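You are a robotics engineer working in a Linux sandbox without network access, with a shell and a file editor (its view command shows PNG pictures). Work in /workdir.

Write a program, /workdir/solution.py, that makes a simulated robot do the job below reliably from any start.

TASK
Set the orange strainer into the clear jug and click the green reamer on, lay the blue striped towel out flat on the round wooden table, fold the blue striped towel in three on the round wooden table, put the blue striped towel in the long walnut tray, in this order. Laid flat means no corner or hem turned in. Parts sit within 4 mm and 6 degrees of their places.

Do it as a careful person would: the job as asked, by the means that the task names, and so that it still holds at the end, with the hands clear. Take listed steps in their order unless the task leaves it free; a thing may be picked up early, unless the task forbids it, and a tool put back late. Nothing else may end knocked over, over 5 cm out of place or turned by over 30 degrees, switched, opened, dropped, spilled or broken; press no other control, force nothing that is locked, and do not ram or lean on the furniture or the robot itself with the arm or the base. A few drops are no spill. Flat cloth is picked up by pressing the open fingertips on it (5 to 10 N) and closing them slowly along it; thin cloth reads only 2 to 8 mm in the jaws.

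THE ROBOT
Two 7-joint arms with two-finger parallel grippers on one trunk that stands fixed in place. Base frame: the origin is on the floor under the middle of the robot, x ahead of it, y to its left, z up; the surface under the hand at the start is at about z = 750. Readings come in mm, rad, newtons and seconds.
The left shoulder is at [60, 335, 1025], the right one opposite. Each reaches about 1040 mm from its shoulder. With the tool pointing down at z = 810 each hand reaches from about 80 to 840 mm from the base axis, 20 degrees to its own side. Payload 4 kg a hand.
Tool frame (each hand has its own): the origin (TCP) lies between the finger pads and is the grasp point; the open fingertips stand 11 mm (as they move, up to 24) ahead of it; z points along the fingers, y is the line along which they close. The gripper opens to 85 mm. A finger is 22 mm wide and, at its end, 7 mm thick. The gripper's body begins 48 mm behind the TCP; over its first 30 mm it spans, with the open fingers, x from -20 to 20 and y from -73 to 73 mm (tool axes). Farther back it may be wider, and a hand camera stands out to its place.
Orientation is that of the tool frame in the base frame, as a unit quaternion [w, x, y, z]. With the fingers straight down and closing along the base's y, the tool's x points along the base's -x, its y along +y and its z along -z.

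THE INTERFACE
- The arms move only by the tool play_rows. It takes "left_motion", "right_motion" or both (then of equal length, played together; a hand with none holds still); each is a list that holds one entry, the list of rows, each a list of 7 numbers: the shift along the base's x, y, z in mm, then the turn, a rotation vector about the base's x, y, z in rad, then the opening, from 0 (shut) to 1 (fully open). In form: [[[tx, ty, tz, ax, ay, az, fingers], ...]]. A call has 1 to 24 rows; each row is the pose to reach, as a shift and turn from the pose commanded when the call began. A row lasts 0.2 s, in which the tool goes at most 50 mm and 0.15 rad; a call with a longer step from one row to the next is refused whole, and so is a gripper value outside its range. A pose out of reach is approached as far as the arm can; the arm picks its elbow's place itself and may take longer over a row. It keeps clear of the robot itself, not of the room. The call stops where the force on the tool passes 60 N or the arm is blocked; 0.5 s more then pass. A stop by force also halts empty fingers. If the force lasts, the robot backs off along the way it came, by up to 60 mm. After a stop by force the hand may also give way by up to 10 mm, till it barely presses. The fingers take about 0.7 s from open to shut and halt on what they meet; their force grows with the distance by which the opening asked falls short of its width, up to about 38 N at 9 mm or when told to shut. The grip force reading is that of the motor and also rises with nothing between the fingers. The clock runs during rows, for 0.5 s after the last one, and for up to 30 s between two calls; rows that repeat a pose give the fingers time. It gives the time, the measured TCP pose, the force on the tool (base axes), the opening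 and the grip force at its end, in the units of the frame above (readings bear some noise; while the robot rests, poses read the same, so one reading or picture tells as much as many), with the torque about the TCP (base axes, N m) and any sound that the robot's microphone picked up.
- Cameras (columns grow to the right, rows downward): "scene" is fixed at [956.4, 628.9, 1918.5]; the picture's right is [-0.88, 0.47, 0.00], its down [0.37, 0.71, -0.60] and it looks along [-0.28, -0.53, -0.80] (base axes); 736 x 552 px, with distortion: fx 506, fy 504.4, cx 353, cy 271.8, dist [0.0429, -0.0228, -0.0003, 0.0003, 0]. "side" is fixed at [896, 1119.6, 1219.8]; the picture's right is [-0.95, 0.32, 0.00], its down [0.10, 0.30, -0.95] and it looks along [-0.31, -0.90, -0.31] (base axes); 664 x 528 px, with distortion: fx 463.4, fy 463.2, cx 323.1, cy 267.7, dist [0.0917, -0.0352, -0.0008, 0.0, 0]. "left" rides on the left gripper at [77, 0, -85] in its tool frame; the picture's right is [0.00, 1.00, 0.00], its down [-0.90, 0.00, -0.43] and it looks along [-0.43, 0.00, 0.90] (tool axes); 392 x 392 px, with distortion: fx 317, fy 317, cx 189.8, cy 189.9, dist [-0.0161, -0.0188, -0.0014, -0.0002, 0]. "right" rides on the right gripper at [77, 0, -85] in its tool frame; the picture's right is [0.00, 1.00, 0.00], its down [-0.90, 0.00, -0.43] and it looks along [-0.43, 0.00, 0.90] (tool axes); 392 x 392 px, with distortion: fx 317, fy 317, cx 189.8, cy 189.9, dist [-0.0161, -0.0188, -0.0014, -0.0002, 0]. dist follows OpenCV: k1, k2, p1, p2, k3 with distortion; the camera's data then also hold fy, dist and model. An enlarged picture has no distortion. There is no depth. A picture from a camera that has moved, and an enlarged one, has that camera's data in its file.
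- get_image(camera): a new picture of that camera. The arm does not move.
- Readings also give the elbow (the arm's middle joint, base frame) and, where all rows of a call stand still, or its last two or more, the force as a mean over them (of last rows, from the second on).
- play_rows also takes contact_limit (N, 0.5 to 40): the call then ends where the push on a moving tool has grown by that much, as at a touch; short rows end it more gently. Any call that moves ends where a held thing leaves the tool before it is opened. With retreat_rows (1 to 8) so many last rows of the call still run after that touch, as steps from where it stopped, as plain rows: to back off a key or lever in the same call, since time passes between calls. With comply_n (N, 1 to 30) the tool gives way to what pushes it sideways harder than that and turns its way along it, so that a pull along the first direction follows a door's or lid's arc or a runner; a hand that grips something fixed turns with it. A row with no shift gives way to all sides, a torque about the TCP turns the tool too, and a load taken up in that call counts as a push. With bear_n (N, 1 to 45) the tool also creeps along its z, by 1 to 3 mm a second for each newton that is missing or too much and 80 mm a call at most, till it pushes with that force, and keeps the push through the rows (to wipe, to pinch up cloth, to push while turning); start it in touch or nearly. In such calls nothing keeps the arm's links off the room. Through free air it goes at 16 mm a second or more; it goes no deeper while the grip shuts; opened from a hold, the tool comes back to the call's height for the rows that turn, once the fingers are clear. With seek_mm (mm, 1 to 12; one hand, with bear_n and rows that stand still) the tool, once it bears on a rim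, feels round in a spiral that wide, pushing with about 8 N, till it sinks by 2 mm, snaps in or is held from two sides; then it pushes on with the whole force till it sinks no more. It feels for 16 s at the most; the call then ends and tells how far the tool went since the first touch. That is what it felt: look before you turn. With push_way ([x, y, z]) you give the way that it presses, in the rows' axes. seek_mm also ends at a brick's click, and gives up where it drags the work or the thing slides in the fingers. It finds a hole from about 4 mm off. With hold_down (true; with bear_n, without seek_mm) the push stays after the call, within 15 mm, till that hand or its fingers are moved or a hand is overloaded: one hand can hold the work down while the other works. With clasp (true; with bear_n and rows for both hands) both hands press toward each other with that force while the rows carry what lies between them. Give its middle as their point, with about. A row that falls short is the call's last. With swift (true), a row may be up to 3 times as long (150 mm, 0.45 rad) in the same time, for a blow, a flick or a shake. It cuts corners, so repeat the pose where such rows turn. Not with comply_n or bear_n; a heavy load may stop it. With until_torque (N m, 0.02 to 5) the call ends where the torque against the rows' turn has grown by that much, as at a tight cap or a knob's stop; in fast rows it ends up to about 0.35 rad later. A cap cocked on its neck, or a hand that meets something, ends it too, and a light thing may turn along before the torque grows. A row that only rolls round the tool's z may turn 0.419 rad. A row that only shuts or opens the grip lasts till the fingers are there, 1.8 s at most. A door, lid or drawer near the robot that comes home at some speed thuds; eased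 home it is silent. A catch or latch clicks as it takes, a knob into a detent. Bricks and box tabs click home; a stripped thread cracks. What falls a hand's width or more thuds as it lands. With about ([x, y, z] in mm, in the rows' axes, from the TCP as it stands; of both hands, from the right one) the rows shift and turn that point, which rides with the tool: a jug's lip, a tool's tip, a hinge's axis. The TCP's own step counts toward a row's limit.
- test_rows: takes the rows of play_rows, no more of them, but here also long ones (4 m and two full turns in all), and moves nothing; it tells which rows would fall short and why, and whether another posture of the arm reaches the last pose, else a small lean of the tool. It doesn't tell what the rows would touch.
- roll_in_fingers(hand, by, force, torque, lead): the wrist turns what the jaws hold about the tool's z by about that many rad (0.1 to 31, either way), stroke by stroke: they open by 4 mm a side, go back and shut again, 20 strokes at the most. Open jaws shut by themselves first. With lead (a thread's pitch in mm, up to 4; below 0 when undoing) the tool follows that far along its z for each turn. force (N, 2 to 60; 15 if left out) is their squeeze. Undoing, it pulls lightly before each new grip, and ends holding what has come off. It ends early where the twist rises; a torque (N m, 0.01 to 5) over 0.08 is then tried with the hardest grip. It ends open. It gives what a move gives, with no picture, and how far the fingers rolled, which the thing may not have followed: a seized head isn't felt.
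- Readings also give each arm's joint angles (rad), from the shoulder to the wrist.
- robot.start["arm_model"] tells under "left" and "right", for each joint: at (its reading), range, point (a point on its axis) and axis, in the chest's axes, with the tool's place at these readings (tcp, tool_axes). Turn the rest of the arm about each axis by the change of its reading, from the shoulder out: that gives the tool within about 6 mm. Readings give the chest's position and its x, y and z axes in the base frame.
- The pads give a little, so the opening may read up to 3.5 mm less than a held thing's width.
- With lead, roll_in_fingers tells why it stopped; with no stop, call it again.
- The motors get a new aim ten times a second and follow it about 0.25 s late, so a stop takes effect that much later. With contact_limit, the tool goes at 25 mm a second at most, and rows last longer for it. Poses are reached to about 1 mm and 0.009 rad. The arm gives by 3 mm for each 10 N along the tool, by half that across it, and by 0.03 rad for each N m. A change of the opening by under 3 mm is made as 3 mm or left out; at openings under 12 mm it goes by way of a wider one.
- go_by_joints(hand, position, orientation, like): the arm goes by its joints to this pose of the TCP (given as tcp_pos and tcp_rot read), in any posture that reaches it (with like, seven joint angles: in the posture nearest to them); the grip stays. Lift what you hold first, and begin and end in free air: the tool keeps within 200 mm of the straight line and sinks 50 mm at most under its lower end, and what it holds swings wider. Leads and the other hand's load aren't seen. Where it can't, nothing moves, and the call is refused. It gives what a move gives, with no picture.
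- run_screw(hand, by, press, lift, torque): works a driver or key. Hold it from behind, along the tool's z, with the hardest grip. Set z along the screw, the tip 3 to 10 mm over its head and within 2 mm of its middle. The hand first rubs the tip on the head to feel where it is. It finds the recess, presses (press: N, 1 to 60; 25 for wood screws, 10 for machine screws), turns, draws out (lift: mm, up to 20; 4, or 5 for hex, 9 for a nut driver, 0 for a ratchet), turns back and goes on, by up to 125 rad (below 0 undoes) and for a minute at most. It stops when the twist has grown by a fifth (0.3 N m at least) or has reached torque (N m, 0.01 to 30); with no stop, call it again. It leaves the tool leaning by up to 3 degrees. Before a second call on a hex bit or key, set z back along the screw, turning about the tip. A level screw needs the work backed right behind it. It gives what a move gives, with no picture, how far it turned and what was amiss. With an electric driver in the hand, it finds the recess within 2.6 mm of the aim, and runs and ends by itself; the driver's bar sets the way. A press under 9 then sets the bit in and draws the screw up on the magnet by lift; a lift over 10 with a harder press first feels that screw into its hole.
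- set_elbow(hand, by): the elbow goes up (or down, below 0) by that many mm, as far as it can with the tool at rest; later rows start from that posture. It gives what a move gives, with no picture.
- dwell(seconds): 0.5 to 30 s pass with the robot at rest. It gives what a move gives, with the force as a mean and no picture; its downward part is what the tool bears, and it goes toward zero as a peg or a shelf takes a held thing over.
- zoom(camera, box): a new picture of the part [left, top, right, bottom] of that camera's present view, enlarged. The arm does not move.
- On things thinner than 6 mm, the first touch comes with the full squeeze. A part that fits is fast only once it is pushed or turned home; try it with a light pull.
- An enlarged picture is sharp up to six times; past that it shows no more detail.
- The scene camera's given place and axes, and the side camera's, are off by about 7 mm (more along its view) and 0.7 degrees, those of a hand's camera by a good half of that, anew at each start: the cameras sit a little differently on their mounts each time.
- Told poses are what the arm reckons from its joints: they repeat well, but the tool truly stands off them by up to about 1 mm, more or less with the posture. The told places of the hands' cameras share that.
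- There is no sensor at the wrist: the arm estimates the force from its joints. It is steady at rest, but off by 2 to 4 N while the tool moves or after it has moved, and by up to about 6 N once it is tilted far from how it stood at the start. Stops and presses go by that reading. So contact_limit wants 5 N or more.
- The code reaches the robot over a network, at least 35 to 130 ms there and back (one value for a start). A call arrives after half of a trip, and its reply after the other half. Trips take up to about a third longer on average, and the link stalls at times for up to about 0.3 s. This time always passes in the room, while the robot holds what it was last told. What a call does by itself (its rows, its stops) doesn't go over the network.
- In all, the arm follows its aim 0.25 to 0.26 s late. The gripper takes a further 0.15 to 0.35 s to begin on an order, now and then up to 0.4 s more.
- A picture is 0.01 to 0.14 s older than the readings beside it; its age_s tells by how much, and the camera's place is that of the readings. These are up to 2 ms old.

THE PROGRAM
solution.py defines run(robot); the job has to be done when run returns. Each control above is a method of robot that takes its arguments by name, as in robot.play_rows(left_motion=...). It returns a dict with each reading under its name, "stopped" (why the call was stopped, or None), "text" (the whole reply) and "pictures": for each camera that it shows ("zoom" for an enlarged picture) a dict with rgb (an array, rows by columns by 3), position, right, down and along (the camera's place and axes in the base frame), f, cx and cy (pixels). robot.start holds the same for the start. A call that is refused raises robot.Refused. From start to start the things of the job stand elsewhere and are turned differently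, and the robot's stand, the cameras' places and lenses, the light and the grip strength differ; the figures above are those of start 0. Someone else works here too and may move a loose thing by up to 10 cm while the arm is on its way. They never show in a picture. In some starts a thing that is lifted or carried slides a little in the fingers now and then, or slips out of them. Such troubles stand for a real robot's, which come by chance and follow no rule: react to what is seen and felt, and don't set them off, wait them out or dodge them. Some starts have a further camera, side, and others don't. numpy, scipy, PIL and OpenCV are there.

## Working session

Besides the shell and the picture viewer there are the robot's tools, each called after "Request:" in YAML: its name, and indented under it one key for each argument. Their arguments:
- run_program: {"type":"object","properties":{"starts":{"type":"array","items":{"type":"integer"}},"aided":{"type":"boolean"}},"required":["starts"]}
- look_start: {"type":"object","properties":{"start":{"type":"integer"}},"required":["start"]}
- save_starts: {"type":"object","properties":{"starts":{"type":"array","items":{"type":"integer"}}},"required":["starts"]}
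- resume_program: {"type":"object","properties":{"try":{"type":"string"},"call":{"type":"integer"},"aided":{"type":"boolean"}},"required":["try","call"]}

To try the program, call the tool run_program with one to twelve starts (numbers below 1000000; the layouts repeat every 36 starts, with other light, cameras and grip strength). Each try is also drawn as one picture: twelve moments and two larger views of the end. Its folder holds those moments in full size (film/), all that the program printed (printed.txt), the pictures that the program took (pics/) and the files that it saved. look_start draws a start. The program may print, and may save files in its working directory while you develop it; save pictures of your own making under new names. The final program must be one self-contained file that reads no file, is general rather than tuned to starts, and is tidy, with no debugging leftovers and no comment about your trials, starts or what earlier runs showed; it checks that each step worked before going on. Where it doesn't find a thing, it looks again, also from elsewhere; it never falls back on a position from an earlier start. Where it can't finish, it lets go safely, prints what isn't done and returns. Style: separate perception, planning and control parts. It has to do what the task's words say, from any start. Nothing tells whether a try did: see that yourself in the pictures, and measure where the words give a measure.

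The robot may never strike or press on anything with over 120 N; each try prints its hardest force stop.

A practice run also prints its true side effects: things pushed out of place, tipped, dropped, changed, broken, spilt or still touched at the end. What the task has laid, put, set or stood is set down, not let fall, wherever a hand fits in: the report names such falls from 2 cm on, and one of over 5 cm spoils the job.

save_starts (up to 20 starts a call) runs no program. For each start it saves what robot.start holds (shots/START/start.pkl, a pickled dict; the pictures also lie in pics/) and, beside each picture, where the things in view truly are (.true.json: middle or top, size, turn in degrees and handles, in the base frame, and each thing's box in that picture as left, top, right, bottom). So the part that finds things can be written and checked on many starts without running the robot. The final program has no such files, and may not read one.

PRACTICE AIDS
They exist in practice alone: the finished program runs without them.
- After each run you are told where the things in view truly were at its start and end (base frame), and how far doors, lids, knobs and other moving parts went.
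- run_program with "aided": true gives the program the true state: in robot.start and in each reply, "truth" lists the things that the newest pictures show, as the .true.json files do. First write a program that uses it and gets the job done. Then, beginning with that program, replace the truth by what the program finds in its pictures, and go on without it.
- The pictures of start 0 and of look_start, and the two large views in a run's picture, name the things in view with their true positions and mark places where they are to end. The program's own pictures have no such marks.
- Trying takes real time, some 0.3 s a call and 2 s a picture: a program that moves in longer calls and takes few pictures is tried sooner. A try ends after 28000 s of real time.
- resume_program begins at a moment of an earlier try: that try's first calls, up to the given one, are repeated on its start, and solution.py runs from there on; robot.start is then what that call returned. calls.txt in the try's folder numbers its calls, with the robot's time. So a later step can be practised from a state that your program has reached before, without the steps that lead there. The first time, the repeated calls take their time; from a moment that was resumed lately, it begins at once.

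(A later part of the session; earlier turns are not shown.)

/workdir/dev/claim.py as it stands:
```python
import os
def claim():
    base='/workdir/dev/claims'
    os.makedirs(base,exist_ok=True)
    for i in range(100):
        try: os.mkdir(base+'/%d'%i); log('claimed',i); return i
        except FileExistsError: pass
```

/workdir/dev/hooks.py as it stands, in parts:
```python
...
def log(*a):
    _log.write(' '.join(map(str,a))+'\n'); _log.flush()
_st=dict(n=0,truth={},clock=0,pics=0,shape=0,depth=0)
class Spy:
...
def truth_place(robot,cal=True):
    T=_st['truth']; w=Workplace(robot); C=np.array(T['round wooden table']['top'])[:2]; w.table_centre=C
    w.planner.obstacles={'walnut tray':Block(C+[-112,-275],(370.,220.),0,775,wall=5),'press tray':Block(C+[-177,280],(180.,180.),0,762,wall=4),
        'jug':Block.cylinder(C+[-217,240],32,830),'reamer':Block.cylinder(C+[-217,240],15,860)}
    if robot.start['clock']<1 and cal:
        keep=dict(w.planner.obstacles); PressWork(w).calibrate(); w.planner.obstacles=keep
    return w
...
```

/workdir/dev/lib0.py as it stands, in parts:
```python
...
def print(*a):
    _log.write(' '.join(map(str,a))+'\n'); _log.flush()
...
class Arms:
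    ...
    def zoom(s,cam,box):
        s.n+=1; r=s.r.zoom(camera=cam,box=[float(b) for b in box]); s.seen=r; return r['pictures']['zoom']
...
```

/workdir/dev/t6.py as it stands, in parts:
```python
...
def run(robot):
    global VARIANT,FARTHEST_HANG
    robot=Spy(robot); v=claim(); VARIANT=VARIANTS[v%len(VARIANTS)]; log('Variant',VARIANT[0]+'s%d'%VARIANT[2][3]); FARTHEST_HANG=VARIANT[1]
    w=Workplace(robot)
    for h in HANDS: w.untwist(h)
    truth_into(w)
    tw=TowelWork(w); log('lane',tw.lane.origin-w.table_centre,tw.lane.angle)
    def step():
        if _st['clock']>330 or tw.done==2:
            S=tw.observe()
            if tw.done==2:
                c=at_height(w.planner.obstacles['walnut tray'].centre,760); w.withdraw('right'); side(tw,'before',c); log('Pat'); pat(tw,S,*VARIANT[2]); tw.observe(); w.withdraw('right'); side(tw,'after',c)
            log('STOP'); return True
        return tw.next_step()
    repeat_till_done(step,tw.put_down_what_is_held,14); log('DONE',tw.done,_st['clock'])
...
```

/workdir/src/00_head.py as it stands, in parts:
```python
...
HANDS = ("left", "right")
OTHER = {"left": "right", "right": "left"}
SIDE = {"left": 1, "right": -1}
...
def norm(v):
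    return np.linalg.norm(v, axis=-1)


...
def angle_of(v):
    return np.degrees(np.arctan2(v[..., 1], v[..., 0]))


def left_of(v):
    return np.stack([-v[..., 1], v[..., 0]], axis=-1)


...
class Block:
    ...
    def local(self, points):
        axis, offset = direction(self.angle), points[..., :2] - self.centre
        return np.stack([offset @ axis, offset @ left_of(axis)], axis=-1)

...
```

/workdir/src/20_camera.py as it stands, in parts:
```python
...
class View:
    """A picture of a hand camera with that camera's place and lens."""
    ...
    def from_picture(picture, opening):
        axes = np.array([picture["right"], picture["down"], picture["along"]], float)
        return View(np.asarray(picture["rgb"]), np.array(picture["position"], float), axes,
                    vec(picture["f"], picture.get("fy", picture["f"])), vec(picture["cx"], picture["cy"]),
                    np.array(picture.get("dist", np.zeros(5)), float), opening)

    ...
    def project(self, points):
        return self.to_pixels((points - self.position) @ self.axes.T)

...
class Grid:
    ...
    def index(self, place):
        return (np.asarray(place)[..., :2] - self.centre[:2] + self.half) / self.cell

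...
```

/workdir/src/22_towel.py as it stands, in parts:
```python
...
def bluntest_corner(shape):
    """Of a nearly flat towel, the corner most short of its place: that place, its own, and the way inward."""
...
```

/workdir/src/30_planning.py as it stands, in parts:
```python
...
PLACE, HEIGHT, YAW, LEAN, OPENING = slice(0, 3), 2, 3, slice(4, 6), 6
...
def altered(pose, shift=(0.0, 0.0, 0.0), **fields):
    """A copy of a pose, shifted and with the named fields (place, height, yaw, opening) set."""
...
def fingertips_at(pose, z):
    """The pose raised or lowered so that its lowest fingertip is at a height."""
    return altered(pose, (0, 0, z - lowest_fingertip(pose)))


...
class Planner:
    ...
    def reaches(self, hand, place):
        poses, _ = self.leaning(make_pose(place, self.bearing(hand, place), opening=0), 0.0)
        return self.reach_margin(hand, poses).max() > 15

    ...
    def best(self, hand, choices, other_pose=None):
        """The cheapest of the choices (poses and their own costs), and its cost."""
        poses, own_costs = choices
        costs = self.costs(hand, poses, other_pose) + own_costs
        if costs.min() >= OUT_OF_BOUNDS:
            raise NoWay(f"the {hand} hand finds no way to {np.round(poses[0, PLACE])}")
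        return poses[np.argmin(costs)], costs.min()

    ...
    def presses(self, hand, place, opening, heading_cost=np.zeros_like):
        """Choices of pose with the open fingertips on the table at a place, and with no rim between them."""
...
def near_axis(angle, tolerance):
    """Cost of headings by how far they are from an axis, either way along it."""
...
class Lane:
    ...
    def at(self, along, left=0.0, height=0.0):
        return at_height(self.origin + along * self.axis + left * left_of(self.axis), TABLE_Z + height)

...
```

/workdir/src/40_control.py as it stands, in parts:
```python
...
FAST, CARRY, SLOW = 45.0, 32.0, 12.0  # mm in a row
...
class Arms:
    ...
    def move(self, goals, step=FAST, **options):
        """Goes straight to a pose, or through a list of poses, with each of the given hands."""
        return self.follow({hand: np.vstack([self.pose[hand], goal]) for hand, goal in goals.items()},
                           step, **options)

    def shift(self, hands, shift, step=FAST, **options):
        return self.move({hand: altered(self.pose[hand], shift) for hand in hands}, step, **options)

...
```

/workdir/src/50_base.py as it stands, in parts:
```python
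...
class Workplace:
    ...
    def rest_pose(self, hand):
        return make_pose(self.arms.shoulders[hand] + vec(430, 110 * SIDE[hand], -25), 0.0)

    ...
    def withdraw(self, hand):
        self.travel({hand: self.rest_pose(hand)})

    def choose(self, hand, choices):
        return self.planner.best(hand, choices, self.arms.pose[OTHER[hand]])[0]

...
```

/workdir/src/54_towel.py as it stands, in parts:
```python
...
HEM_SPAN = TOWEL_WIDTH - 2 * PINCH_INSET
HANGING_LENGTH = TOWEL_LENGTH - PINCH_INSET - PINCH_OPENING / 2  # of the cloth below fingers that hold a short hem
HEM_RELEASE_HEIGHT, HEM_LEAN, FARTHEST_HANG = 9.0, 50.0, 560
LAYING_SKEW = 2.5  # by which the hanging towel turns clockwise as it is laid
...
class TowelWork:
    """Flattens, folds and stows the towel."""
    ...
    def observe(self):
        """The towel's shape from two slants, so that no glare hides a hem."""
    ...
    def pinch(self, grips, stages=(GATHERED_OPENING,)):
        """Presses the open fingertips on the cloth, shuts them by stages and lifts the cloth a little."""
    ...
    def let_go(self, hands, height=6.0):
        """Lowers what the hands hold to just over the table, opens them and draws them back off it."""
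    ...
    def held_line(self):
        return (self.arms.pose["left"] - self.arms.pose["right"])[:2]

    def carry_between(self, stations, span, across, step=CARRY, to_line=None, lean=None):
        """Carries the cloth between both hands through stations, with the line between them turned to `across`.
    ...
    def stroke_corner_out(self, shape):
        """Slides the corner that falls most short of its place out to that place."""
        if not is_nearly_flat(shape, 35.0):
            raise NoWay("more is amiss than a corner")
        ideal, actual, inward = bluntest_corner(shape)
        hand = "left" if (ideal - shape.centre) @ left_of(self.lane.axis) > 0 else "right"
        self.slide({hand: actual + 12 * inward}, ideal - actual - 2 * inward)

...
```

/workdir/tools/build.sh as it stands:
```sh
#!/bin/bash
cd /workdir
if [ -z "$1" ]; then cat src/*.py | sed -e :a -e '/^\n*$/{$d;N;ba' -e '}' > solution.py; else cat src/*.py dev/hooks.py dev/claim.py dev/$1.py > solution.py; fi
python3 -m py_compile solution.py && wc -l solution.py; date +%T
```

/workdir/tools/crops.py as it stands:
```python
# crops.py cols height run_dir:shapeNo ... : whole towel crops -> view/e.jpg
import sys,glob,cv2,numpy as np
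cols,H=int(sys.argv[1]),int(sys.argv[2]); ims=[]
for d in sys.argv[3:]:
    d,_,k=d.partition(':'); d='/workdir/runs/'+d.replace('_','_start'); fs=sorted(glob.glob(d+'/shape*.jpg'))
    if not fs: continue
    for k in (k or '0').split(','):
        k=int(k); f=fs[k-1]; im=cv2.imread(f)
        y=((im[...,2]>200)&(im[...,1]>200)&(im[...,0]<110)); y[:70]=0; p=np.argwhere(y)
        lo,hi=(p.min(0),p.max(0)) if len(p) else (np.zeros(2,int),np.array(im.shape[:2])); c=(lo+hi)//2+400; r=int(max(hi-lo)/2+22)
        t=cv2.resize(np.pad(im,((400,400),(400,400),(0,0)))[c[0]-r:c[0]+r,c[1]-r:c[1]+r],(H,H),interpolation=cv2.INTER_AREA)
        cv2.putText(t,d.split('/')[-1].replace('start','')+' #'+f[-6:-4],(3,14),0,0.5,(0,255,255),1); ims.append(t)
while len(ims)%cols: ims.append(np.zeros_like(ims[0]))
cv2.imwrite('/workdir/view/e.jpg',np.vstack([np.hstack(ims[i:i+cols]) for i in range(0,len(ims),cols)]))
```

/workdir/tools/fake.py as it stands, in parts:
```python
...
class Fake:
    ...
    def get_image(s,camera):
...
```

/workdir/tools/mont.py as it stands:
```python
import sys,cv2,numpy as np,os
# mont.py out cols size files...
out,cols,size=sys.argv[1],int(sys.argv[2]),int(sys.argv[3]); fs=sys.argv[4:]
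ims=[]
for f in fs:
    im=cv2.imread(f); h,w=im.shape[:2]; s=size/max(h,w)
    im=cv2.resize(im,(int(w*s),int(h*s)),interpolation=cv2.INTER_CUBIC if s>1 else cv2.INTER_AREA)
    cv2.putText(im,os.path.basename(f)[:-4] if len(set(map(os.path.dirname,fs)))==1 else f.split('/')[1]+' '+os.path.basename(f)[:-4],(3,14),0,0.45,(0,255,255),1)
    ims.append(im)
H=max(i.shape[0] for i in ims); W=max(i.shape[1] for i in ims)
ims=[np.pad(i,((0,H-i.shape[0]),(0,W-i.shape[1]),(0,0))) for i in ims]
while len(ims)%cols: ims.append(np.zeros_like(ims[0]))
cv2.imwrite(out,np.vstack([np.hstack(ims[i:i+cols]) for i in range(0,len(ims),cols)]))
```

View /workdir/view/e.jpg

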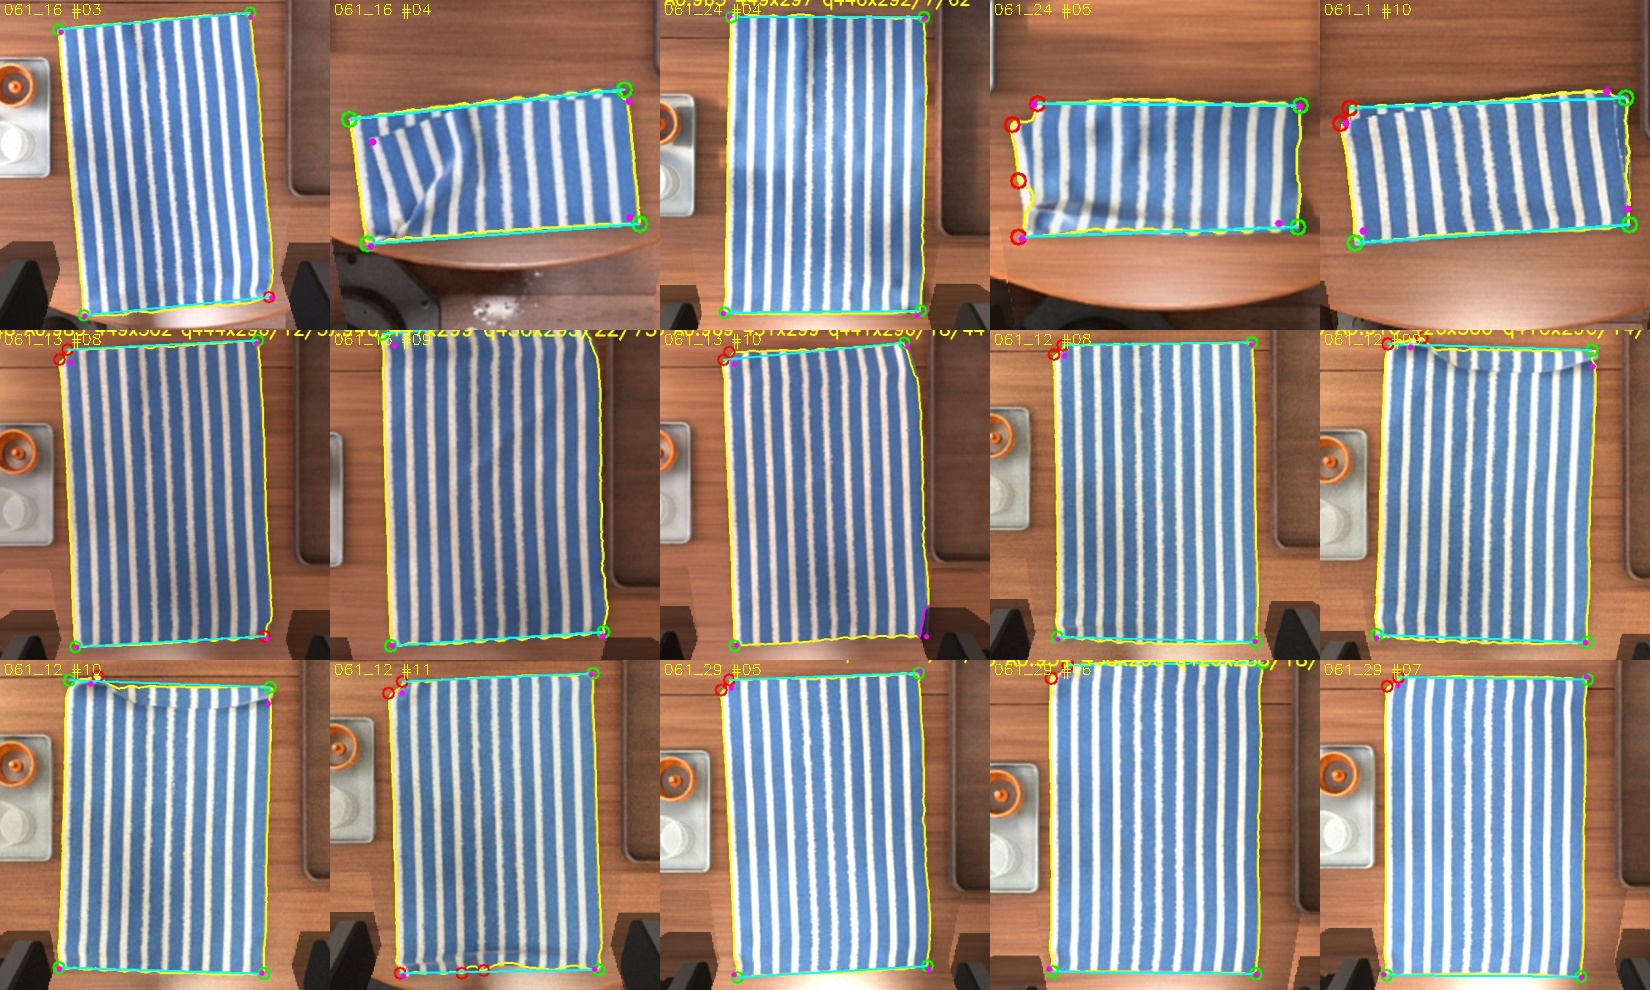

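```bash
cd /workdir && sed -n 56,64p runs/061_start12/calls.txt | cut -c1-150; for s in 1 12 13 29; do grep -n ">> stroke\|>> lay_" runs/061_start$s/log.txt | tr '\n' ' '; echo; done; cat > dev/t7.py <<'EOF'
def zoomat(r,tag,p,half=22,cam='scene'):
    pic=r.get_image(camera=cam)['pictures'][cam]
    u=View.from_picture(pic,0).project(p); b=[int(u[0]-half),int(u[1]-half),int(u[0]+half),int(u[1]+half)]
    cv2.imwrite(tag+'.jpg',np.asarray(r.zoom(camera=cam,box=b)['pictures']['zoom']['rgb'])[...,::-1])
def corners(r):
    r.get_image(camera='scene'); return np.array(_st['truth']['blue striped towel']['own_corners'],float)
def run(robot):
    robot=Spy(robot); c=corners(robot)
    w=truth_place(robot,False); tw=TowelWork(w); A,B,C,D=c[:,:2]
    S=tw.observe(); ideal,actual,inward=bluntest_corner(S); log('Ideal',ideal,actual,inward,D)
    spot=ideal+62*inward
    g=w.choose('left',w.planner.presses('left',spot,40,near_axis(angle_of(inward),10)))
    w.withdraw('right')
    tw.pinch({'left':g})
    def peek(tag):
        d=corners(robot)[3]; log('Peek',tag,'D rel ideal: in %.0f side %.0f z %.0f'%((d[:2]-ideal)@inward,(d[:2]-ideal)@left_of(inward),d[2]-750)); zoomat(robot,tag,d)
    peek('a25')
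    w.arms.shift(['left'],(*(10*inward),25),SLOW); peek('b50')
    w.arms.shift(['left'],(*(10*inward),25),SLOW); peek('c75')
    w.arms.shift(['left'],(*(10*inward),-25),SLOW); peek('d50')
    w.arms.shift(['left'],(*(10*inward),-15),SLOW); peek('e35')
    w.arms.shift(['left'],(*(15*inward),-15),SLOW); peek('f20')
    w.arms.shift(['left'],(*(-50*inward),-10),SLOW); peek('g10')
    tw.let_go(['left']); peek('h'); tw.observe()
EOF
tools/build.sh t7
```

```text
56 140.4 s play_rows
57 141.7 s play_rows
58 148.1 s play_rows
59 148.2 s get_image
60 150.8 s play_rows
61 150.9 s get_image
62 158.0 s play_rows
63 160.7 s play_rows
64 161.5 s play_rows
53:>> lay_inward call 44 t108 74:>> stroke_corner_out call 64 t161 91:>> lay_inward call 79 t200 115:>> stroke_corner_out call 102 t257 132:>> lay_outward call 117 t293 
49:>> lay_inward call 41 t99 70:>> stroke_corner_out call 61 t151 87:>> lay_inward call 76 t191 109:>> stroke_corner_out call 97 t244 125:>> lay_outward call 111 t282 146:>> stroke_corner_out call 131 t336 156:>> lay_inward call 137 t355 
48:>> lay_inward call 40 t108 68:>> stroke_corner_out call 59 t158 86:>> lay_inward call 75 t196 106:>> stroke_corner_out call 94 t246 126:>> lay_outward call 112 t289 
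49:>> lay_inward call 41 t103 69:>> stroke_corner_out call 60 t151 85:>> lay_outward call 74 t189 106:>> stroke_corner_out call 94 t239 127:>> lay_inward call 115 t292 
2013 solution.py
00:49:08
```

Request:
resume_program:
  try: "061_start12"
  call: 61
  aided: true

```text
start 12: the program crashed; ended at 158 s after 5 calls; force stops 0; side effects: none; picture: runs/062_start12/film.png
truly, at the start (base frame, mm): press jug middle [616.0, -141.0, 784.0], turned -90.0 degrees; press strainer middle [701.0, -141.0, 767.0], turned -90.0 degrees; reamer middle [656.0, -56.0, 776.0], turned -90.0 degrees; blue striped towel middle [586.0, -368.0, 770.0], its own corners [[476.0, -325.0, 756.0], [485.0, -433.0, 753.0], [614.0, -395.0, 780.0], [683.0, -305.0, 751.0]], 24% lying open; round wooden table top [833.0, -381.0, 750.0], turned -90.0 degrees; long walnut tray inside top [721.0, -656.0, 755.0], turned -90.0 degrees; press tray middle [656.0, -101.0, 756.0], turned -90.0 degrees
truly, at the end (base frame, mm): press jug middle [616.0, -141.0, 784.0], turned -90.0 degrees; press strainer middle [701.0, -141.0, 767.0], turned -90.0 degrees; reamer middle [656.0, -56.0, 776.0], turned -90.0 degrees; blue striped towel middle [624.0, -372.0, 751.0], its own corners [[403.0, -227.0, 758.0], [407.0, -512.0, 753.0], [847.0, -515.0, 751.0], [831.0, -240.0, 751.0]], 100% lying open; round wooden table top [833.0, -381.0, 750.0], turned -90.0 degrees; long walnut tray inside top [721.0, -656.0, 755.0], turned -90.0 degrees; checked napkin middle [348.0, 536.0, 619.0], its own corners [[449.0, 600.0, 601.0], [445.0, 515.0, 601.0], [367.0, 398.0, 601.0], [273.0, 579.0, 605.0]], 29% lying open
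Traceback (most recent call last):
  File "solution.py", line 2001, in run
    g=w.choose('left',w.planner.presses('left',spot,40,near_axis(angle_of(inward),10)))
  File "solution.py", line 1169, in choose
    return self.planner.best(hand, choices, self.arms.pose[OTHER[hand]])[0]
           ~~~~~~~~~~~~~~~~~^^^^^^^^^^^^^^^^^^^^^^^^^^^^^^^^^^^^^^^^^^^^
  File "solution.py", line 793, in best
    raise NoWay(f"the {hand} hand finds no way to {np.round(poses[0, PLACE])}")
<run_path>.NoWay: the left hand finds no way to [ 814. -268.  756.]
```

```bash
cd /workdir && python3 - <<'EOF'
s=open('dev/t7.py').read()
s=s.replace("""    g=w.choose('left',w.planner.presses('left',spot,40,near_axis(angle_of(inward),10)))
    w.withdraw('right')
""","""    opts=[]
    for h in HANDS:
        with suppress(NoWay): opts.append((*w.planner.best(h,w.planner.presses(h,spot,40,near_axis(angle_of(inward),10)),w.rest_pose(OTHER[h])),h))
    g,_,H=min(opts,key=lambda o:o[1]); log('Opts',opts)
    w.withdraw(OTHER[H])
""").replace("['left']","[H]").replace("{'left':g}","{H:g}")
open('dev/t7.py','w').write(s)
EOF
tools/build.sh t7
```

```text
2016 solution.py
00:54:58
```

Request:
resume_program:
  try: "061_start12"
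  call: 61
  aided: true

```text
start 12: the program ran to its end; ended at 194 s after 50 calls; force stops 0; side effects: none; picture: runs/063_start12/film.png
truly, at the start (base frame, mm): press jug middle [616.0, -141.0, 784.0], turned -90.0 degrees; press strainer middle [701.0, -141.0, 767.0], turned -90.0 degrees; reamer middle [656.0, -56.0, 776.0], turned -90.0 degrees; blue striped towel middle [586.0, -368.0, 770.0], its own corners [[476.0, -325.0, 756.0], [485.0, -433.0, 753.0], [614.0, -395.0, 780.0], [683.0, -305.0, 751.0]], 24% lying open; round wooden table top [833.0, -381.0, 750.0], turned -90.0 degrees; long walnut tray inside top [721.0, -656.0, 755.0], turned -90.0 degrees; press tray middle [656.0, -101.0, 756.0], turned -90.0 degrees
truly, at the end (base frame, mm): press jug middle [616.0, -141.0, 784.0], turned -90.0 degrees; press strainer middle [701.0, -141.0, 767.0], turned -90.0 degrees; reamer middle [656.0, -56.0, 776.0], turned -90.0 degrees; blue striped towel middle [637.0, -366.0, 752.0], its own corners [[421.0, -217.0, 757.0], [419.0, -503.0, 754.0], [858.0, -505.0, 751.0], [839.0, -252.0, 751.0]], 96% lying open; round wooden table top [833.0, -381.0, 750.0], turned -90.0 degrees; long walnut tray inside top [721.0, -656.0, 755.0], turned -90.0 degrees; checked napkin middle [348.0, 536.0, 619.0], its own corners [[449.0, 600.0, 601.0], [445.0, 515.0, 601.0], [367.0, 398.0, 601.0], [273.0, 579.0, 605.0]], 29% lying open
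```

```bash
cd /workdir; d=$(ls -d runs/*_start12 | tail -1); grep "^Peek\|^Ideal\|^Opts\|## shape" $d/log.txt | cut -c1-200; python3 tools/mont.py view/m.png 4 300 $d/a25.jpg $d/b50.jpg $d/c75.jpg $d/d50.jpg $d/e35.jpg $d/f20.jpg $d/g10.jpg $d/h.jpg
```

```text
## shape 1 A0.974 448x298 q443x294/13/47 h[298, 276] cut 0 [([416, -519], 1, 1), ([860, -517], -1, 1), ([855, -235], 1, 0), ([842, -224], 1, 0), ([418, -229], -1, 1)] T[[403, -227, 758], [407, -512, 7
Ideal [ 855.  -224.3] [ 844.3 -232.5] [-0.7 -0.7] [ 831. -240.]
Opts [(array([ 812.1, -268.4,  753.2,   44.9,    9.9,    9.9,   40. ]), np.float64(0.14551913869446836), 'right')]
Peek a25 D rel ideal: in 29 side -7 z 6
Peek b50 D rel ideal: in 38 side -14 z 33
Peek c75 D rel ideal: in 48 side -15 z 59
Peek d50 D rel ideal: in 57 side -16 z 34
Peek e35 D rel ideal: in 70 side -17 z 20
Peek f20 D rel ideal: in 85 side -22 z 14
Peek g10 D rel ideal: in 41 side -0 z 1
Peek h D rel ideal: in 31 side 8 z 1
## shape 2 A0.943 447x300 q437x279/16/62 h[295, 258] cut 0 [([427, -511], 1, 1), ([871, -507], -1, 1), ([872, -326], -1, 0), ([865, -249], 1, 0), ([848, -236], 1, 0), ([435, -219], -1, 1)] T[[421, -21
```

View /workdir/view/m.png

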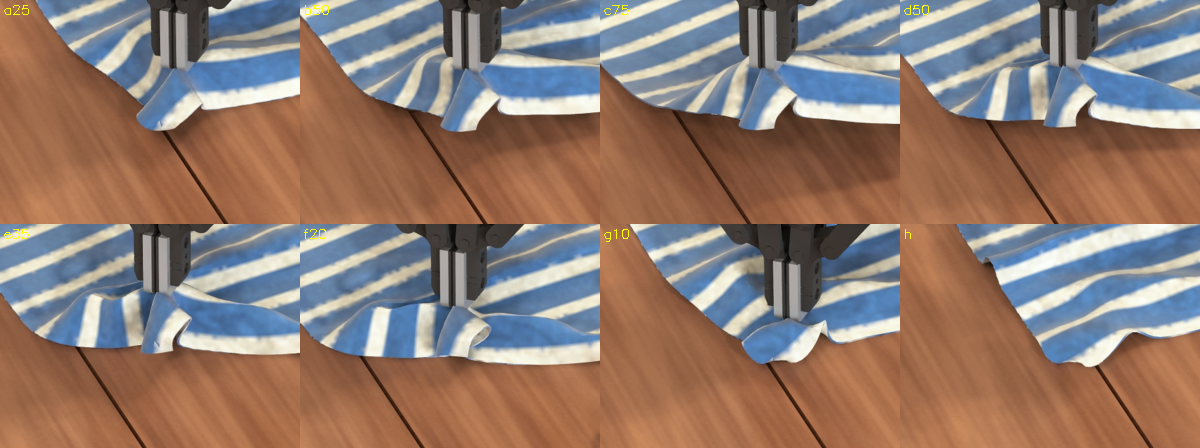

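```bash
cd /workdir && python3 - <<'EOF'
s=open('dev/t7.py').read()
i=s.index("    peek('a25')")
s=s[:i]+"""    p=w.arms.pose[H].copy(); p[LEAN]=-inward*35; p[:2]-=10*inward; w.arms.move({H:p},SLOW); peek('a')
    def go(d,h,tag):
        q=altered(w.arms.pose[H],d*inward); w.arms.move({H:fingertips_at(q,750+h)},8); peek(tag)
    go(5,14,'b'); go(10,8,'c'); go(12,5,'d'); go(12,4,'e')
    tw.let_go([H],4); peek('f'); S=tw.observe(); tw.stroke_corner_out(S); peek('g'); tw.observe()
"""
s=s.replace("spot=ideal+62*inward","spot=ideal+56*inward").replace("presses(h,spot,40,","presses(h,spot,36,")
open('dev/t7.py','w').write(s)
EOF
tools/build.sh t7
```

```text
2013 solution.py
00:58:47
```

Request:
resume_program:
  try: "061_start12"
  call: 61
  aided: true

```text
start 12: the program crashed; ended at 196 s after 43 calls; force stops 0; side effects: none; picture: runs/064_start12/film.png
truly, at the start (base frame, mm): press jug middle [616.0, -141.0, 784.0], turned -90.0 degrees; press strainer middle [701.0, -141.0, 767.0], turned -90.0 degrees; reamer middle [656.0, -56.0, 776.0], turned -90.0 degrees; blue striped towel middle [586.0, -368.0, 770.0], its own corners [[476.0, -325.0, 756.0], [485.0, -433.0, 753.0], [614.0, -395.0, 780.0], [683.0, -305.0, 751.0]], 24% lying open; round wooden table top [833.0, -381.0, 750.0], turned -90.0 degrees; long walnut tray inside top [721.0, -656.0, 755.0], turned -90.0 degrees; press tray middle [656.0, -101.0, 756.0], turned -90.0 degrees
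truly, at the end (base frame, mm): press jug middle [616.0, -141.0, 784.0], turned -90.0 degrees; press strainer middle [701.0, -141.0, 767.0], turned -90.0 degrees; reamer middle [656.0, -56.0, 776.0], turned -90.0 degrees; blue striped towel middle [637.0, -364.0, 752.0], its own corners [[417.0, -218.0, 758.0], [422.0, -505.0, 754.0], [862.0, -498.0, 751.0], [841.0, -255.0, 751.0]], 95% lying open; round wooden table top [833.0, -381.0, 750.0], turned -90.0 degrees; long walnut tray inside top [721.0, -656.0, 755.0], turned -90.0 degrees; checked napkin middle [348.0, 536.0, 619.0], its own corners [[449.0, 600.0, 601.0], [445.0, 515.0, 601.0], [367.0, 398.0, 601.0], [273.0, 579.0, 605.0]], 29% lying open
Traceback (most recent call last):
  File "solution.py", line 2013, in run
    tw.let_go([H],4); peek('f'); S=tw.observe(); tw.stroke_corner_out(S); peek('g'); tw.observe()
                                                 ~~~~~~~~~~~~~~~~~~~~^^^
  File "solution.py", line 1937, in g
    try: r=f(self,*a,**k)
           ~^^^^^^^^^^^^^
  File "solution.py", line 1731, in stroke_corner_out
    raise NoWay("more is amiss than a corner")
<run_path>.NoWay: more is amiss than a corner
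```

```bash
cd /workdir; d=$(ls -d runs/*_start12 | tail -1); grep "^Peek\|^Ideal\|^Opts\|## shape" $d/log.txt | cut -c1-80; python3 tools/mont.py view/m.png 4 300 $d/[a-g].jpg $d/shape03.jpg
```

```text
## shape 1 A0.975 447x298 q443x295/13/51 h[296, 275] cut 0 [([417, -519], 1, 1),
Ideal [ 855.  -224.5] [ 850.5 -236.8] [-0.7 -0.7] [ 831. -240.]
Opts [(array([ 816.2, -264.4,  753.6,   45.2,    9.9,    9.9,   36. ]), np.float
Peek a D rel ideal: in 17 side 1 z 3
Peek b D rel ideal: in 20 side 3 z 4
Peek c D rel ideal: in 29 side 6 z 8
Peek d D rel ideal: in 42 side 8 z 16
Peek e D rel ideal: in 61 side 12 z 14
Peek f D rel ideal: in 32 side 11 z 1
## shape 2 A0.939 448x299 q438x283/22/67 h[297, 248] cut 0 [([432, -512], 1, 1),[ WARN:0@0.023] global loadsave.cpp:275 findDecoder imread_('runs/064_start12/shape03.jpg'): can't open/read file: check file path/integrity
Traceback (most recent call last):
  File "/workdir/tools/mont.py", line 6, in <module>
    im=cv2.imread(f); h,w=im.shape[:2]; s=size/max(h,w)
                          ^^^^^^^^
AttributeError: 'NoneType' object has no attribute 'shape'
```

View /workdir/view/m.png

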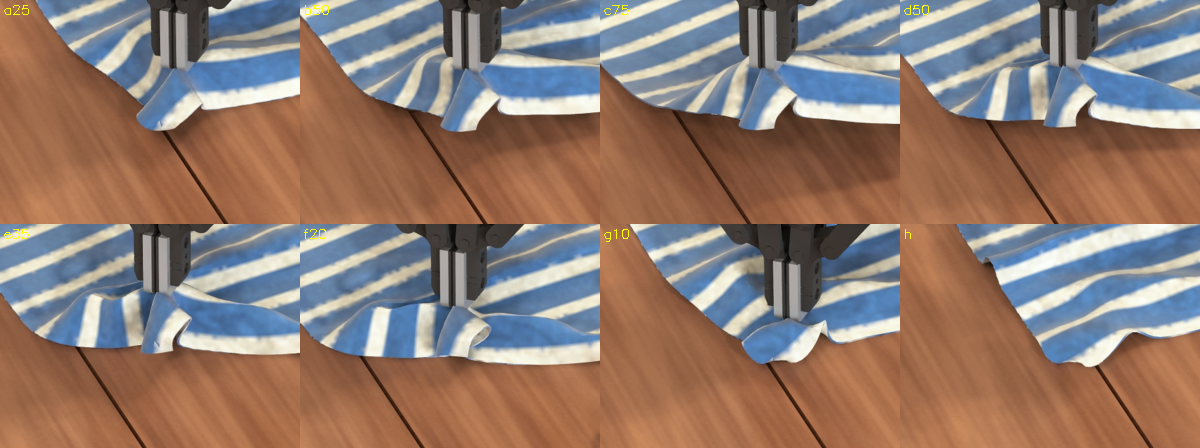

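```bash
cd /workdir && d=runs/064_start12; python3 tools/mont.py view/m.png 3 400 $d/[a-f].jpg
```

```text
(no output)
```

View /workdir/view/m.png

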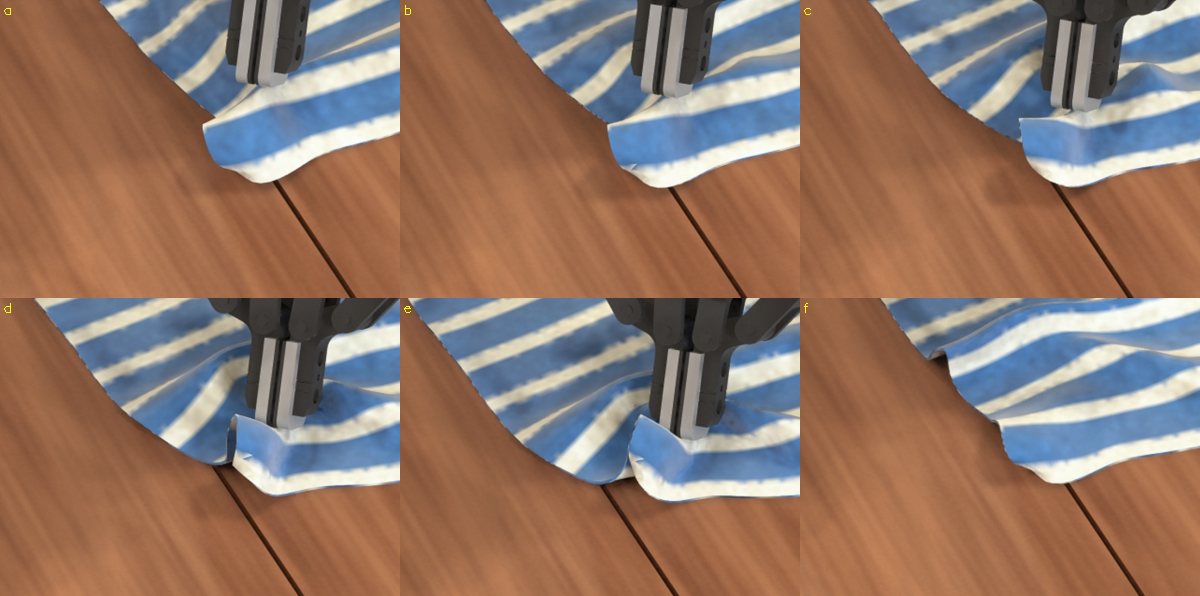

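```bash
cd /workdir && python3 - <<'EOF'
s=open('dev/t7.py').read()
i=s.index("def run(robot)")
s=s[:i]+"""def run(robot):
    robot=Spy(robot); c=corners(robot)
    w=truth_place(robot,False); tw=TowelWork(w); self=tw
    for h in HANDS: w.arms.pose[h][OPENING]=0
    hang=HANGING_LENGTH
    far = next(along for along in range(FARTHEST_HANG, 0, -10) if all(self.planner.reaches(
            hand, self.lane.at(along, SIDE[hand] * HEM_SPAN / 2, hang + 25)) for hand in HANDS))
    end=20; span = np.clip(norm(self.held_line()), HEM_SPAN - 8, HEM_SPAN + 15); slope=np.tan(np.radians(LAYING_SKEW))
    def go(st): self.carry_between([self.lane.at(a, slope * (a - end), h) for a, h in st], span, self.lane.angle + 90 + LAYING_SKEW)
    def peek(tag):
        c=corners(robot); loc=lambda p:np.append(self.lane.local(p),p[2]-750).round()
        log('Peek',tag,*[loc(p) for p in c]); zoomat(robot,tag,c[3]+[0,-25,15],36)
    go([(far-60,hang+45),(far,hang+25)]); peek('a')
    for k,t in zip((0.4,0.7,1.0),'bcd'): go([(far-70*k,hang+25-50*k)]); peek(t)
    for k,t in zip((0.08,0.16,0.3,0.6),'efgh'): go([(far-70-210*k,hang-25-(hang-200)*k)]); peek(t)
"""
open('dev/t7.py','w').write(s)
EOF
tools/build.sh t7
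```

```text
2010 solution.py
01:02:45
```

Request:
resume_program:
  try: "061_start12"
  call: 41
  aided: true

```text
start 12: the program ran to its end; ended at 120 s after 33 calls; force stops 0; side effects: glass cloth is still touched; picture: runs/065_start12/film.png
truly, at the start (base frame, mm): press jug middle [616.0, -141.0, 784.0], turned -90.0 degrees; press strainer middle [701.0, -141.0, 767.0], turned -90.0 degrees; reamer middle [656.0, -56.0, 776.0], turned -90.0 degrees; blue striped towel middle [586.0, -368.0, 770.0], its own corners [[476.0, -325.0, 756.0], [485.0, -433.0, 753.0], [614.0, -395.0, 780.0], [683.0, -305.0, 751.0]], 24% lying open; round wooden table top [833.0, -381.0, 750.0], turned -90.0 degrees; long walnut tray inside top [721.0, -656.0, 755.0], turned -90.0 degrees; press tray middle [656.0, -101.0, 756.0], turned -90.0 degrees
truly, at the end (base frame, mm): press jug middle [616.0, -141.0, 784.0], turned -90.0 degrees; press strainer middle [701.0, -141.0, 767.0], turned -90.0 degrees; reamer middle [656.0, -56.0, 776.0], turned -90.0 degrees; blue striped towel middle [720.0, -365.0, 852.0], its own corners [[667.0, -216.0, 996.0], [686.0, -497.0, 1008.0], [842.0, -513.0, 751.0], [845.0, -221.0, 751.0]], 38% lying open; round wooden table top [833.0, -381.0, 750.0], turned -90.0 degrees; long walnut tray inside top [721.0, -656.0, 755.0], turned -90.0 degrees; press tray middle [656.0, -101.0, 756.0], turned -90.0 degrees; long walnut tray middle [721.0, -656.0, 762.0], turned -90.0 degrees
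```

```bash
cd /workdir; d=$(ls -d runs/*_start12 | tail -1); grep "^Peek\|^Ideal\|^Opts\|## shape" $d/log.txt | cut -c1-120; python3 tools/mont.py view/m.png 4 350 $d/[a-h].jpg
```

```text
Peek a [472. 162. 414.] [ 485. -118.  432.] [ 518. -132.   39.] [491. 139.  38.]
Peek b [443. 162. 396.] [ 456. -120.  412.] [ 459. -129.   18.] [445. 153.  17.]
Peek c [421. 161. 382.] [ 435. -120.  397.] [ 432. -131.    3.] [425. 140.   3.]
Peek d [399. 161. 367.] [ 414. -121.  382.] [ 436. -137.    1.] [430. 144.   1.]
Peek e [382. 160. 352.] [ 397. -122.  366.] [ 438. -140.    1.] [432. 144.   1.]
Peek f [364. 159. 335.] [ 380. -122.  349.] [ 440. -141.    1.] [432. 144.   1.]
Peek g [334. 158. 307.] [ 351. -123.  321.] [ 442. -142.    1.] [448. 150.   1.]
Peek h [269. 155. 247.] [ 288. -126.  258.] [ 444. -142.    1.] [447. 150.   1.]
```

View /workdir/view/m.png

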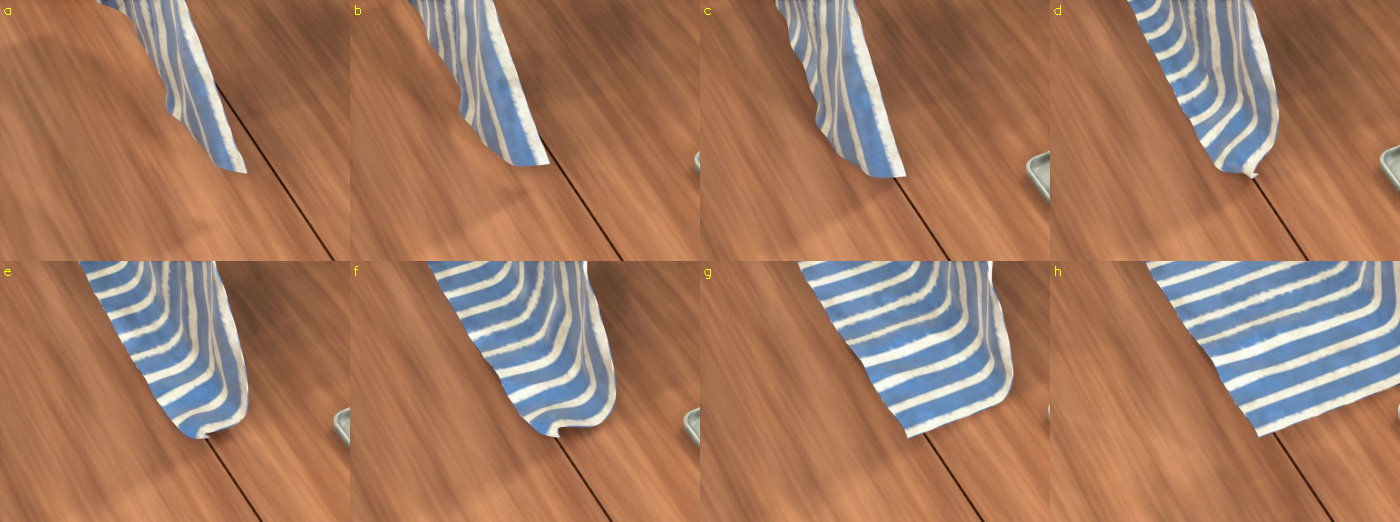

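```bash
cd /workdir && sed -n 1,40p dev/t5.py | cut -c1-220; python3 - <<'EOF'
import glob,re
# first-lay statistics: hanging heights and result
for d in sorted(glob.glob('/workdir/runs/061_*')):
    L=open(d+'/log.txt').read().split('\n')
    i=[k for k,l in enumerate(L) if l.startswith('>> lay_inward')][0]
    print(d[-8:],[re.sub(r' F\[.*?\]| g\d+| s-?\d+| J\S+','',l)[10:] for l in L[i+1:i+5] if 'elbow' not in l][:2])
EOF
```

```text
def truth_into(w):
    T=_st['truth']; C=np.array(T['round wooden table']['top'])[:2]; w.table_centre=C
    keep={'walnut tray':Block(C+[-112,-275],(370.,220.),0,775,wall=5),'press tray':Block(C+[-177,280],(180.,180.),0,762,wall=4),
        'jug':Block.cylinder(C+[-217,240],32,830),'reamer':Block.cylinder(C+[-217,240],15,860)}
    w.planner.obstacles=dict(keep); PressWork(w).calibrate(); w.planner.obstacles=keep
    return w
def peek(self,tag):
    r=self.arms.robot; p=self.arms.pose['left'][:3]-[0,0,385]; pic=r.get_image(camera='scene')['pictures']['scene']
    u=View.from_picture(pic,0).project(p); b=[int(u[0]-40),int(u[1]-40),int(u[0]+40),int(u[1]+40)]
    im=np.asarray(r.zoom(camera='scene',box=b)['pictures']['zoom']['rgb'])[...,::-1]
    cv2.imwrite(tag+'.jpg',im); log('Peek',tag,towel_truth())
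def lay_inward(self):
    hang = HANGING_LENGTH
    far = next(along for along in range(500, 0, -10) if all(self.planner.reaches(
        hand, self.lane.at(along, SIDE[hand] * HEM_SPAN / 2, hang + 25)) for hand in HANDS))
    end = np.clip(far - hang - 55, 5, 20); log('Far',far)
    span = np.clip(norm(self.held_line()), HEM_SPAN - 8, HEM_SPAN + 15)
    self.carry_between([self.lane.at(far-160,10,hang+70)],span,self.lane.angle+92)
    peek(self,'h0')
    if V&1:
        rows={h:[altered(self.arms.pose[h],(dx,0,dz)) for dx,dz in ((70,20),(-60,-30),(-60,-30),(70,20),(70,20),(-60,-30),(-60,-30),(0,0))] for h in HANDS}
        self.arms.move(rows,step=145,swift=True,rest=8)
    else: self.arms.move({h:self.arms.pose[h] for h in HANDS},rest=16)
    peek(self,'h1')
    if V&2: st=[(far - 60, hang + 45), (far, hang + 22), (far - 120, hang - 12), (far - 280, 175),(end + 40, 50), (end, 38)]
    else: st=[(far - 60, hang + 45), (far, hang + 25), (far - 70, hang - 25), (far - 280, 175),(end + 40, 50), (end, 38)]
    self.lay_hem(st,-1)
TowelWork.lay_inward=lay_inward; trace(TowelWork,'lay_inward')
def tuck(shape):
    c=ideal_corners(shape)
    if c is None: return
    g=cdist(c,shape.outline).min(axis=1)
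    k=max(range(4),key=lambda k:(c[k]-shape.centre)@[1,1])
    inward = unit(unit(c[k - 1] - c[k]) + unit(c[k - 3] - c[k])); log('Gap D',g[k].round(1))
    return (c[k],inward,g[k]) if g[k]>11 else None
def run(robot):
    global V
    robot=Spy(robot); v=claim(); V=v%4; log('Variant',['plain','shake','graze','shakegraze'][V])
    w=Workplace(robot)
    for h in HANDS: w.untwist(h)
1_start0 ['09.5 n18 | l [ 790.  -116.4 1178.5] w2.4 | r [ 805.2 -376.3 1183.2] w2.4', '13.5 n17 | l [ 618.2 -131.6  949.5] w2.4 | r [ 633.6 -384.6  949.1] w2.4']
1_start1 ['14.5 n17 | l [ 727.4  -21.2 1163.2] w2.9 | r [ 739.  -275.5 1165.2] w2.1', '18.5 n17 | l [593.  -34.1 968.9] w2.9 | r [ 603.8 -284.4  969.5] w2.1']
_start12 ['06.0 n23 | l [ 745.4 -218.6 1107.1] w3.5 | r [ 761.5 -481.  1112.5] w3.5', '11.4 n22 | l [ 424.2 -237.7  806. ] w2.1 | r [ 436.9 -497.1  806.1] w3.5']
_start13 ['17.4 n23 | l [ 823.   -73.6 1107.8] w2.7 | r [ 838.2 -329.2 1112.4] w2.7', '22.8 n23 | l [475.8 -91.9 807.1] w2.7 | r [ 489.3 -346.6  806.4] w2.7']
_start16 ['07.5 n22 | l [ 756.8 -217.5 1127. ] w2.0 | r [ 770.6 -480.  1132.4] w2.4', '12.7 n22 | l [ 412.6 -239.6  809. ] w2.0 | r [ 427.2 -496.8  807.6] w2.4']
1_start2 ['16.3 n24 | l [ 795.1 -120.5 1108.4] w2.0 | r [ 810.1 -376.9 1113.4] w2.8', '21.5 n23 | l [ 428.3 -141.4  806.7] w2.0 | r [ 439.4 -396.2  806.9] w2.8']
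_start24 ['17.3 n24 | l [ 843.4  -22.1 1107.1] w2.8 | r [ 858.1 -281.5 1108.6] w3.2', '22.9 n24 | l [478.1 -41.3 806.3] w2.8 | r [ 489.1 -296.8  806.8] w3.2']
_start29 ['13.3 n24 | l [ 668.2  -80.2 1112.8] w2.8 | r [ 687.4 -323.6 1114.6] w2.4', '18.8 n24 | l [329.9 -99.7 808.6] w2.8 | r [ 338.8 -342.3  806.2] w2.4']
1_start3 ['08.9 n23 | l [ 765.1 -170.1 1107.2] w2.4 | r [ 781.3 -430.8 1112.8] w2.4', '14.2 n23 | l [ 426.2 -189.4  807.2] w2.4 | r [ 439.2 -446.7  806.2] w2.4']
1_start4 ['16.0 n23 | l [ 822.3  -75.  1109.3] w2.0 | r [ 837.7 -327.3 1112.3] w2.3', '21.2 n23 | l [476.6 -92.1 809.3] w2.0 | r [ 488.7 -344.9  807.2] w2.3']
1_start5 ['07.1 n23 | l [ 766.4 -170.5 1107. ] w2.3 | r [ 781.5 -430.8 1113.3] w2.9', '12.3 n23 | l [ 426.4 -189.9  806.7] w2.3 | r [ 439.2 -446.7  806.8] w2.9']
1_start7 ['12.6 n24 | l [ 720.1  -71.8 1110.6] w2.4 | r [ 732.6 -329.8 1112.7] w2.4', '18.2 n24 | l [378.2 -95.7 806.8] w2.4 | r [ 388.7 -346.8  806.4] w2.4']
```

```bash
cd /workdir && cat > tools/folds.py <<'EOF'
import glob,re,sys,json,numpy as np
args=[]
for d in sorted(sum([glob.glob('/workdir/runs/%s_*'%b) for b in sys.argv[1:]],[])):
    L=open(d+'/log.txt').read().split('\n')
    for i,l in enumerate(L):
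        if l.startswith('>> fold'):
            b=[x for x in L[:i] if x.startswith('## shape')][-1]; a=[x for x in L[i:] if x.startswith('## shape')]
            prev=[x.split()[1] for x in L[:i] if x.startswith('>> ') and x.split()[1] in('pull_straight','lay_inward','lay_outward','stroke_corner_out')][-2:]
            if not a: continue
            a=a[0]; f=lambda s:' '.join(s.split()[3:6])+' '+s.split()[-2]
            print(d.split('/')[-1],prev,f(b),'->',f(a)); args.append(d.split('/')[-1].replace('start','')+':'+a.split()[2])
print(' '.join(args))
EOF
python3 tools/folds.py 058 059 061 > /tmp/f.txt; head -n -1 /tmp/f.txt; python3 tools/crops.py 7 250 $(tail -1 /tmp/f.txt)
```

```text
058_start0 ['lay_inward'] A0.961 445x298 q442x291/9/71 top765 -> A0.353 162x303 q157x297/8/56 top767
058_start1 ['pull_straight', 'lay_outward'] A0.973 447x303 q442x296/8/66 top765 -> A0.346 160x305 q155x297/9/76 top765
058_start29 ['lay_inward', 'pull_straight'] A0.942 444x293 q438x288/11/68 top762 -> A0.334 159x307 q143x289/20/57 top770
058_start3 ['lay_inward', 'pull_straight'] A0.961 445x296 q439x293/8/70 top761 -> A0.321 154x304 q144x294/13/57 top775
058_start35 ['lay_inward'] A0.975 449x298 q445x293/7/73 top762 -> A0.330 151x313 q142x307/13/46 top774
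058_start5 ['lay_inward', 'pull_straight'] A0.959 447x298 q443x288/9/66 top759 -> A0.322 150x311 q144x292/12/55 top775
058_start7 ['lay_outward', 'pull_straight'] A0.967 447x300 q443x295/8/66 top759 -> A0.340 159x298 q154x295/11/67 top787
059_start0 ['lay_inward', 'pull_straight'] A0.961 449x296 q440x293/6/76 top762 -> A0.321 153x304 q139x299/6/60 top773
059_start1 ['lay_inward', 'lay_outward'] A0.965 443x301 q436x295/5/70 top766 -> A0.341 157x302 q154x294/6/64 top764
059_start13 ['stroke_corner_out', 'lay_outward'] A0.976 451x300 q442x297/8/57 top764 -> A0.325 155x306 q133x297/13/66 top771
059_start16 ['stroke_corner_out', 'lay_outward'] A0.995 453x303 q441x298/9/73 top769 -> A0.356 162x306 q156x301/9/71 top774
059_start24 ['lay_inward', 'pull_straight'] A0.967 448x297 q441x294/9/60 top761 -> A0.353 166x299 q157x297/14/69 top773
059_start29 ['lay_inward'] A0.967 449x300 q444x291/9/72 top763 -> A0.360 164x307 q160x297/10/64 top768
059_start35 ['lay_inward'] A0.974 449x299 q443x294/11/62 top770 -> A0.346 159x317 q138x308/26/69 top777
059_start4 ['pull_straight', 'stroke_corner_out'] A0.984 450x303 q446x293/6/64 top759 -> A0.324 153x302 q141x299/13/59 top774
059_start5 ['lay_inward', 'pull_straight'] A0.971 450x298 q441x292/10/70 top764 -> A0.353 164x302 q159x297/13/41 top773
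061_start0 ['lay_inward'] A0.967 448x297 q441x293/7/73 top761 -> A0.352 162x303 q157x299/7/59 top768
061_start1 ['stroke_corner_out', 'lay_outward'] A0.971 446x302 q439x297/9/73 top766 -> A0.335 152x315 q144x299/11/69 top769
061_start16 ['lay_inward'] A0.975 447x300 q444x294/10/70 top770 -> A0.329 151x310 q139x305/9/61 top781
061_start2 ['lay_outward', 'pull_straight'] A0.974 448x300 q441x295/10/59 top760 -> A0.329 159x304 q136x294/13/55 top771
061_start24 ['lay_inward', 'pull_straight'] A0.965 449x297 q440x292/7/62 top762 -> A0.323 149x319 q138x296/29/73 top785
061_start3 ['lay_inward', 'pull_straight'] A0.964 447x297 q440x293/11/71 top765 -> A0.333 157x304 q148x295/7/69 top781
061_start4 ['lay_outward', 'pull_straight'] A0.959 447x296 q439x292/11/58 top761 -> A0.347 173x312 q149x285/35/71 top772
061_start5 ['lay_inward', 'pull_straight'] A0.981 451x299 q443x295/6/74 top758 -> A0.349 161x302 q155x300/9/66 top766
061_start7 ['lay_inward', 'pull_straight'] A0.968 449x298 q440x293/10/66 top760 -> A0.352 165x302 q155x298/14/55 top772
```

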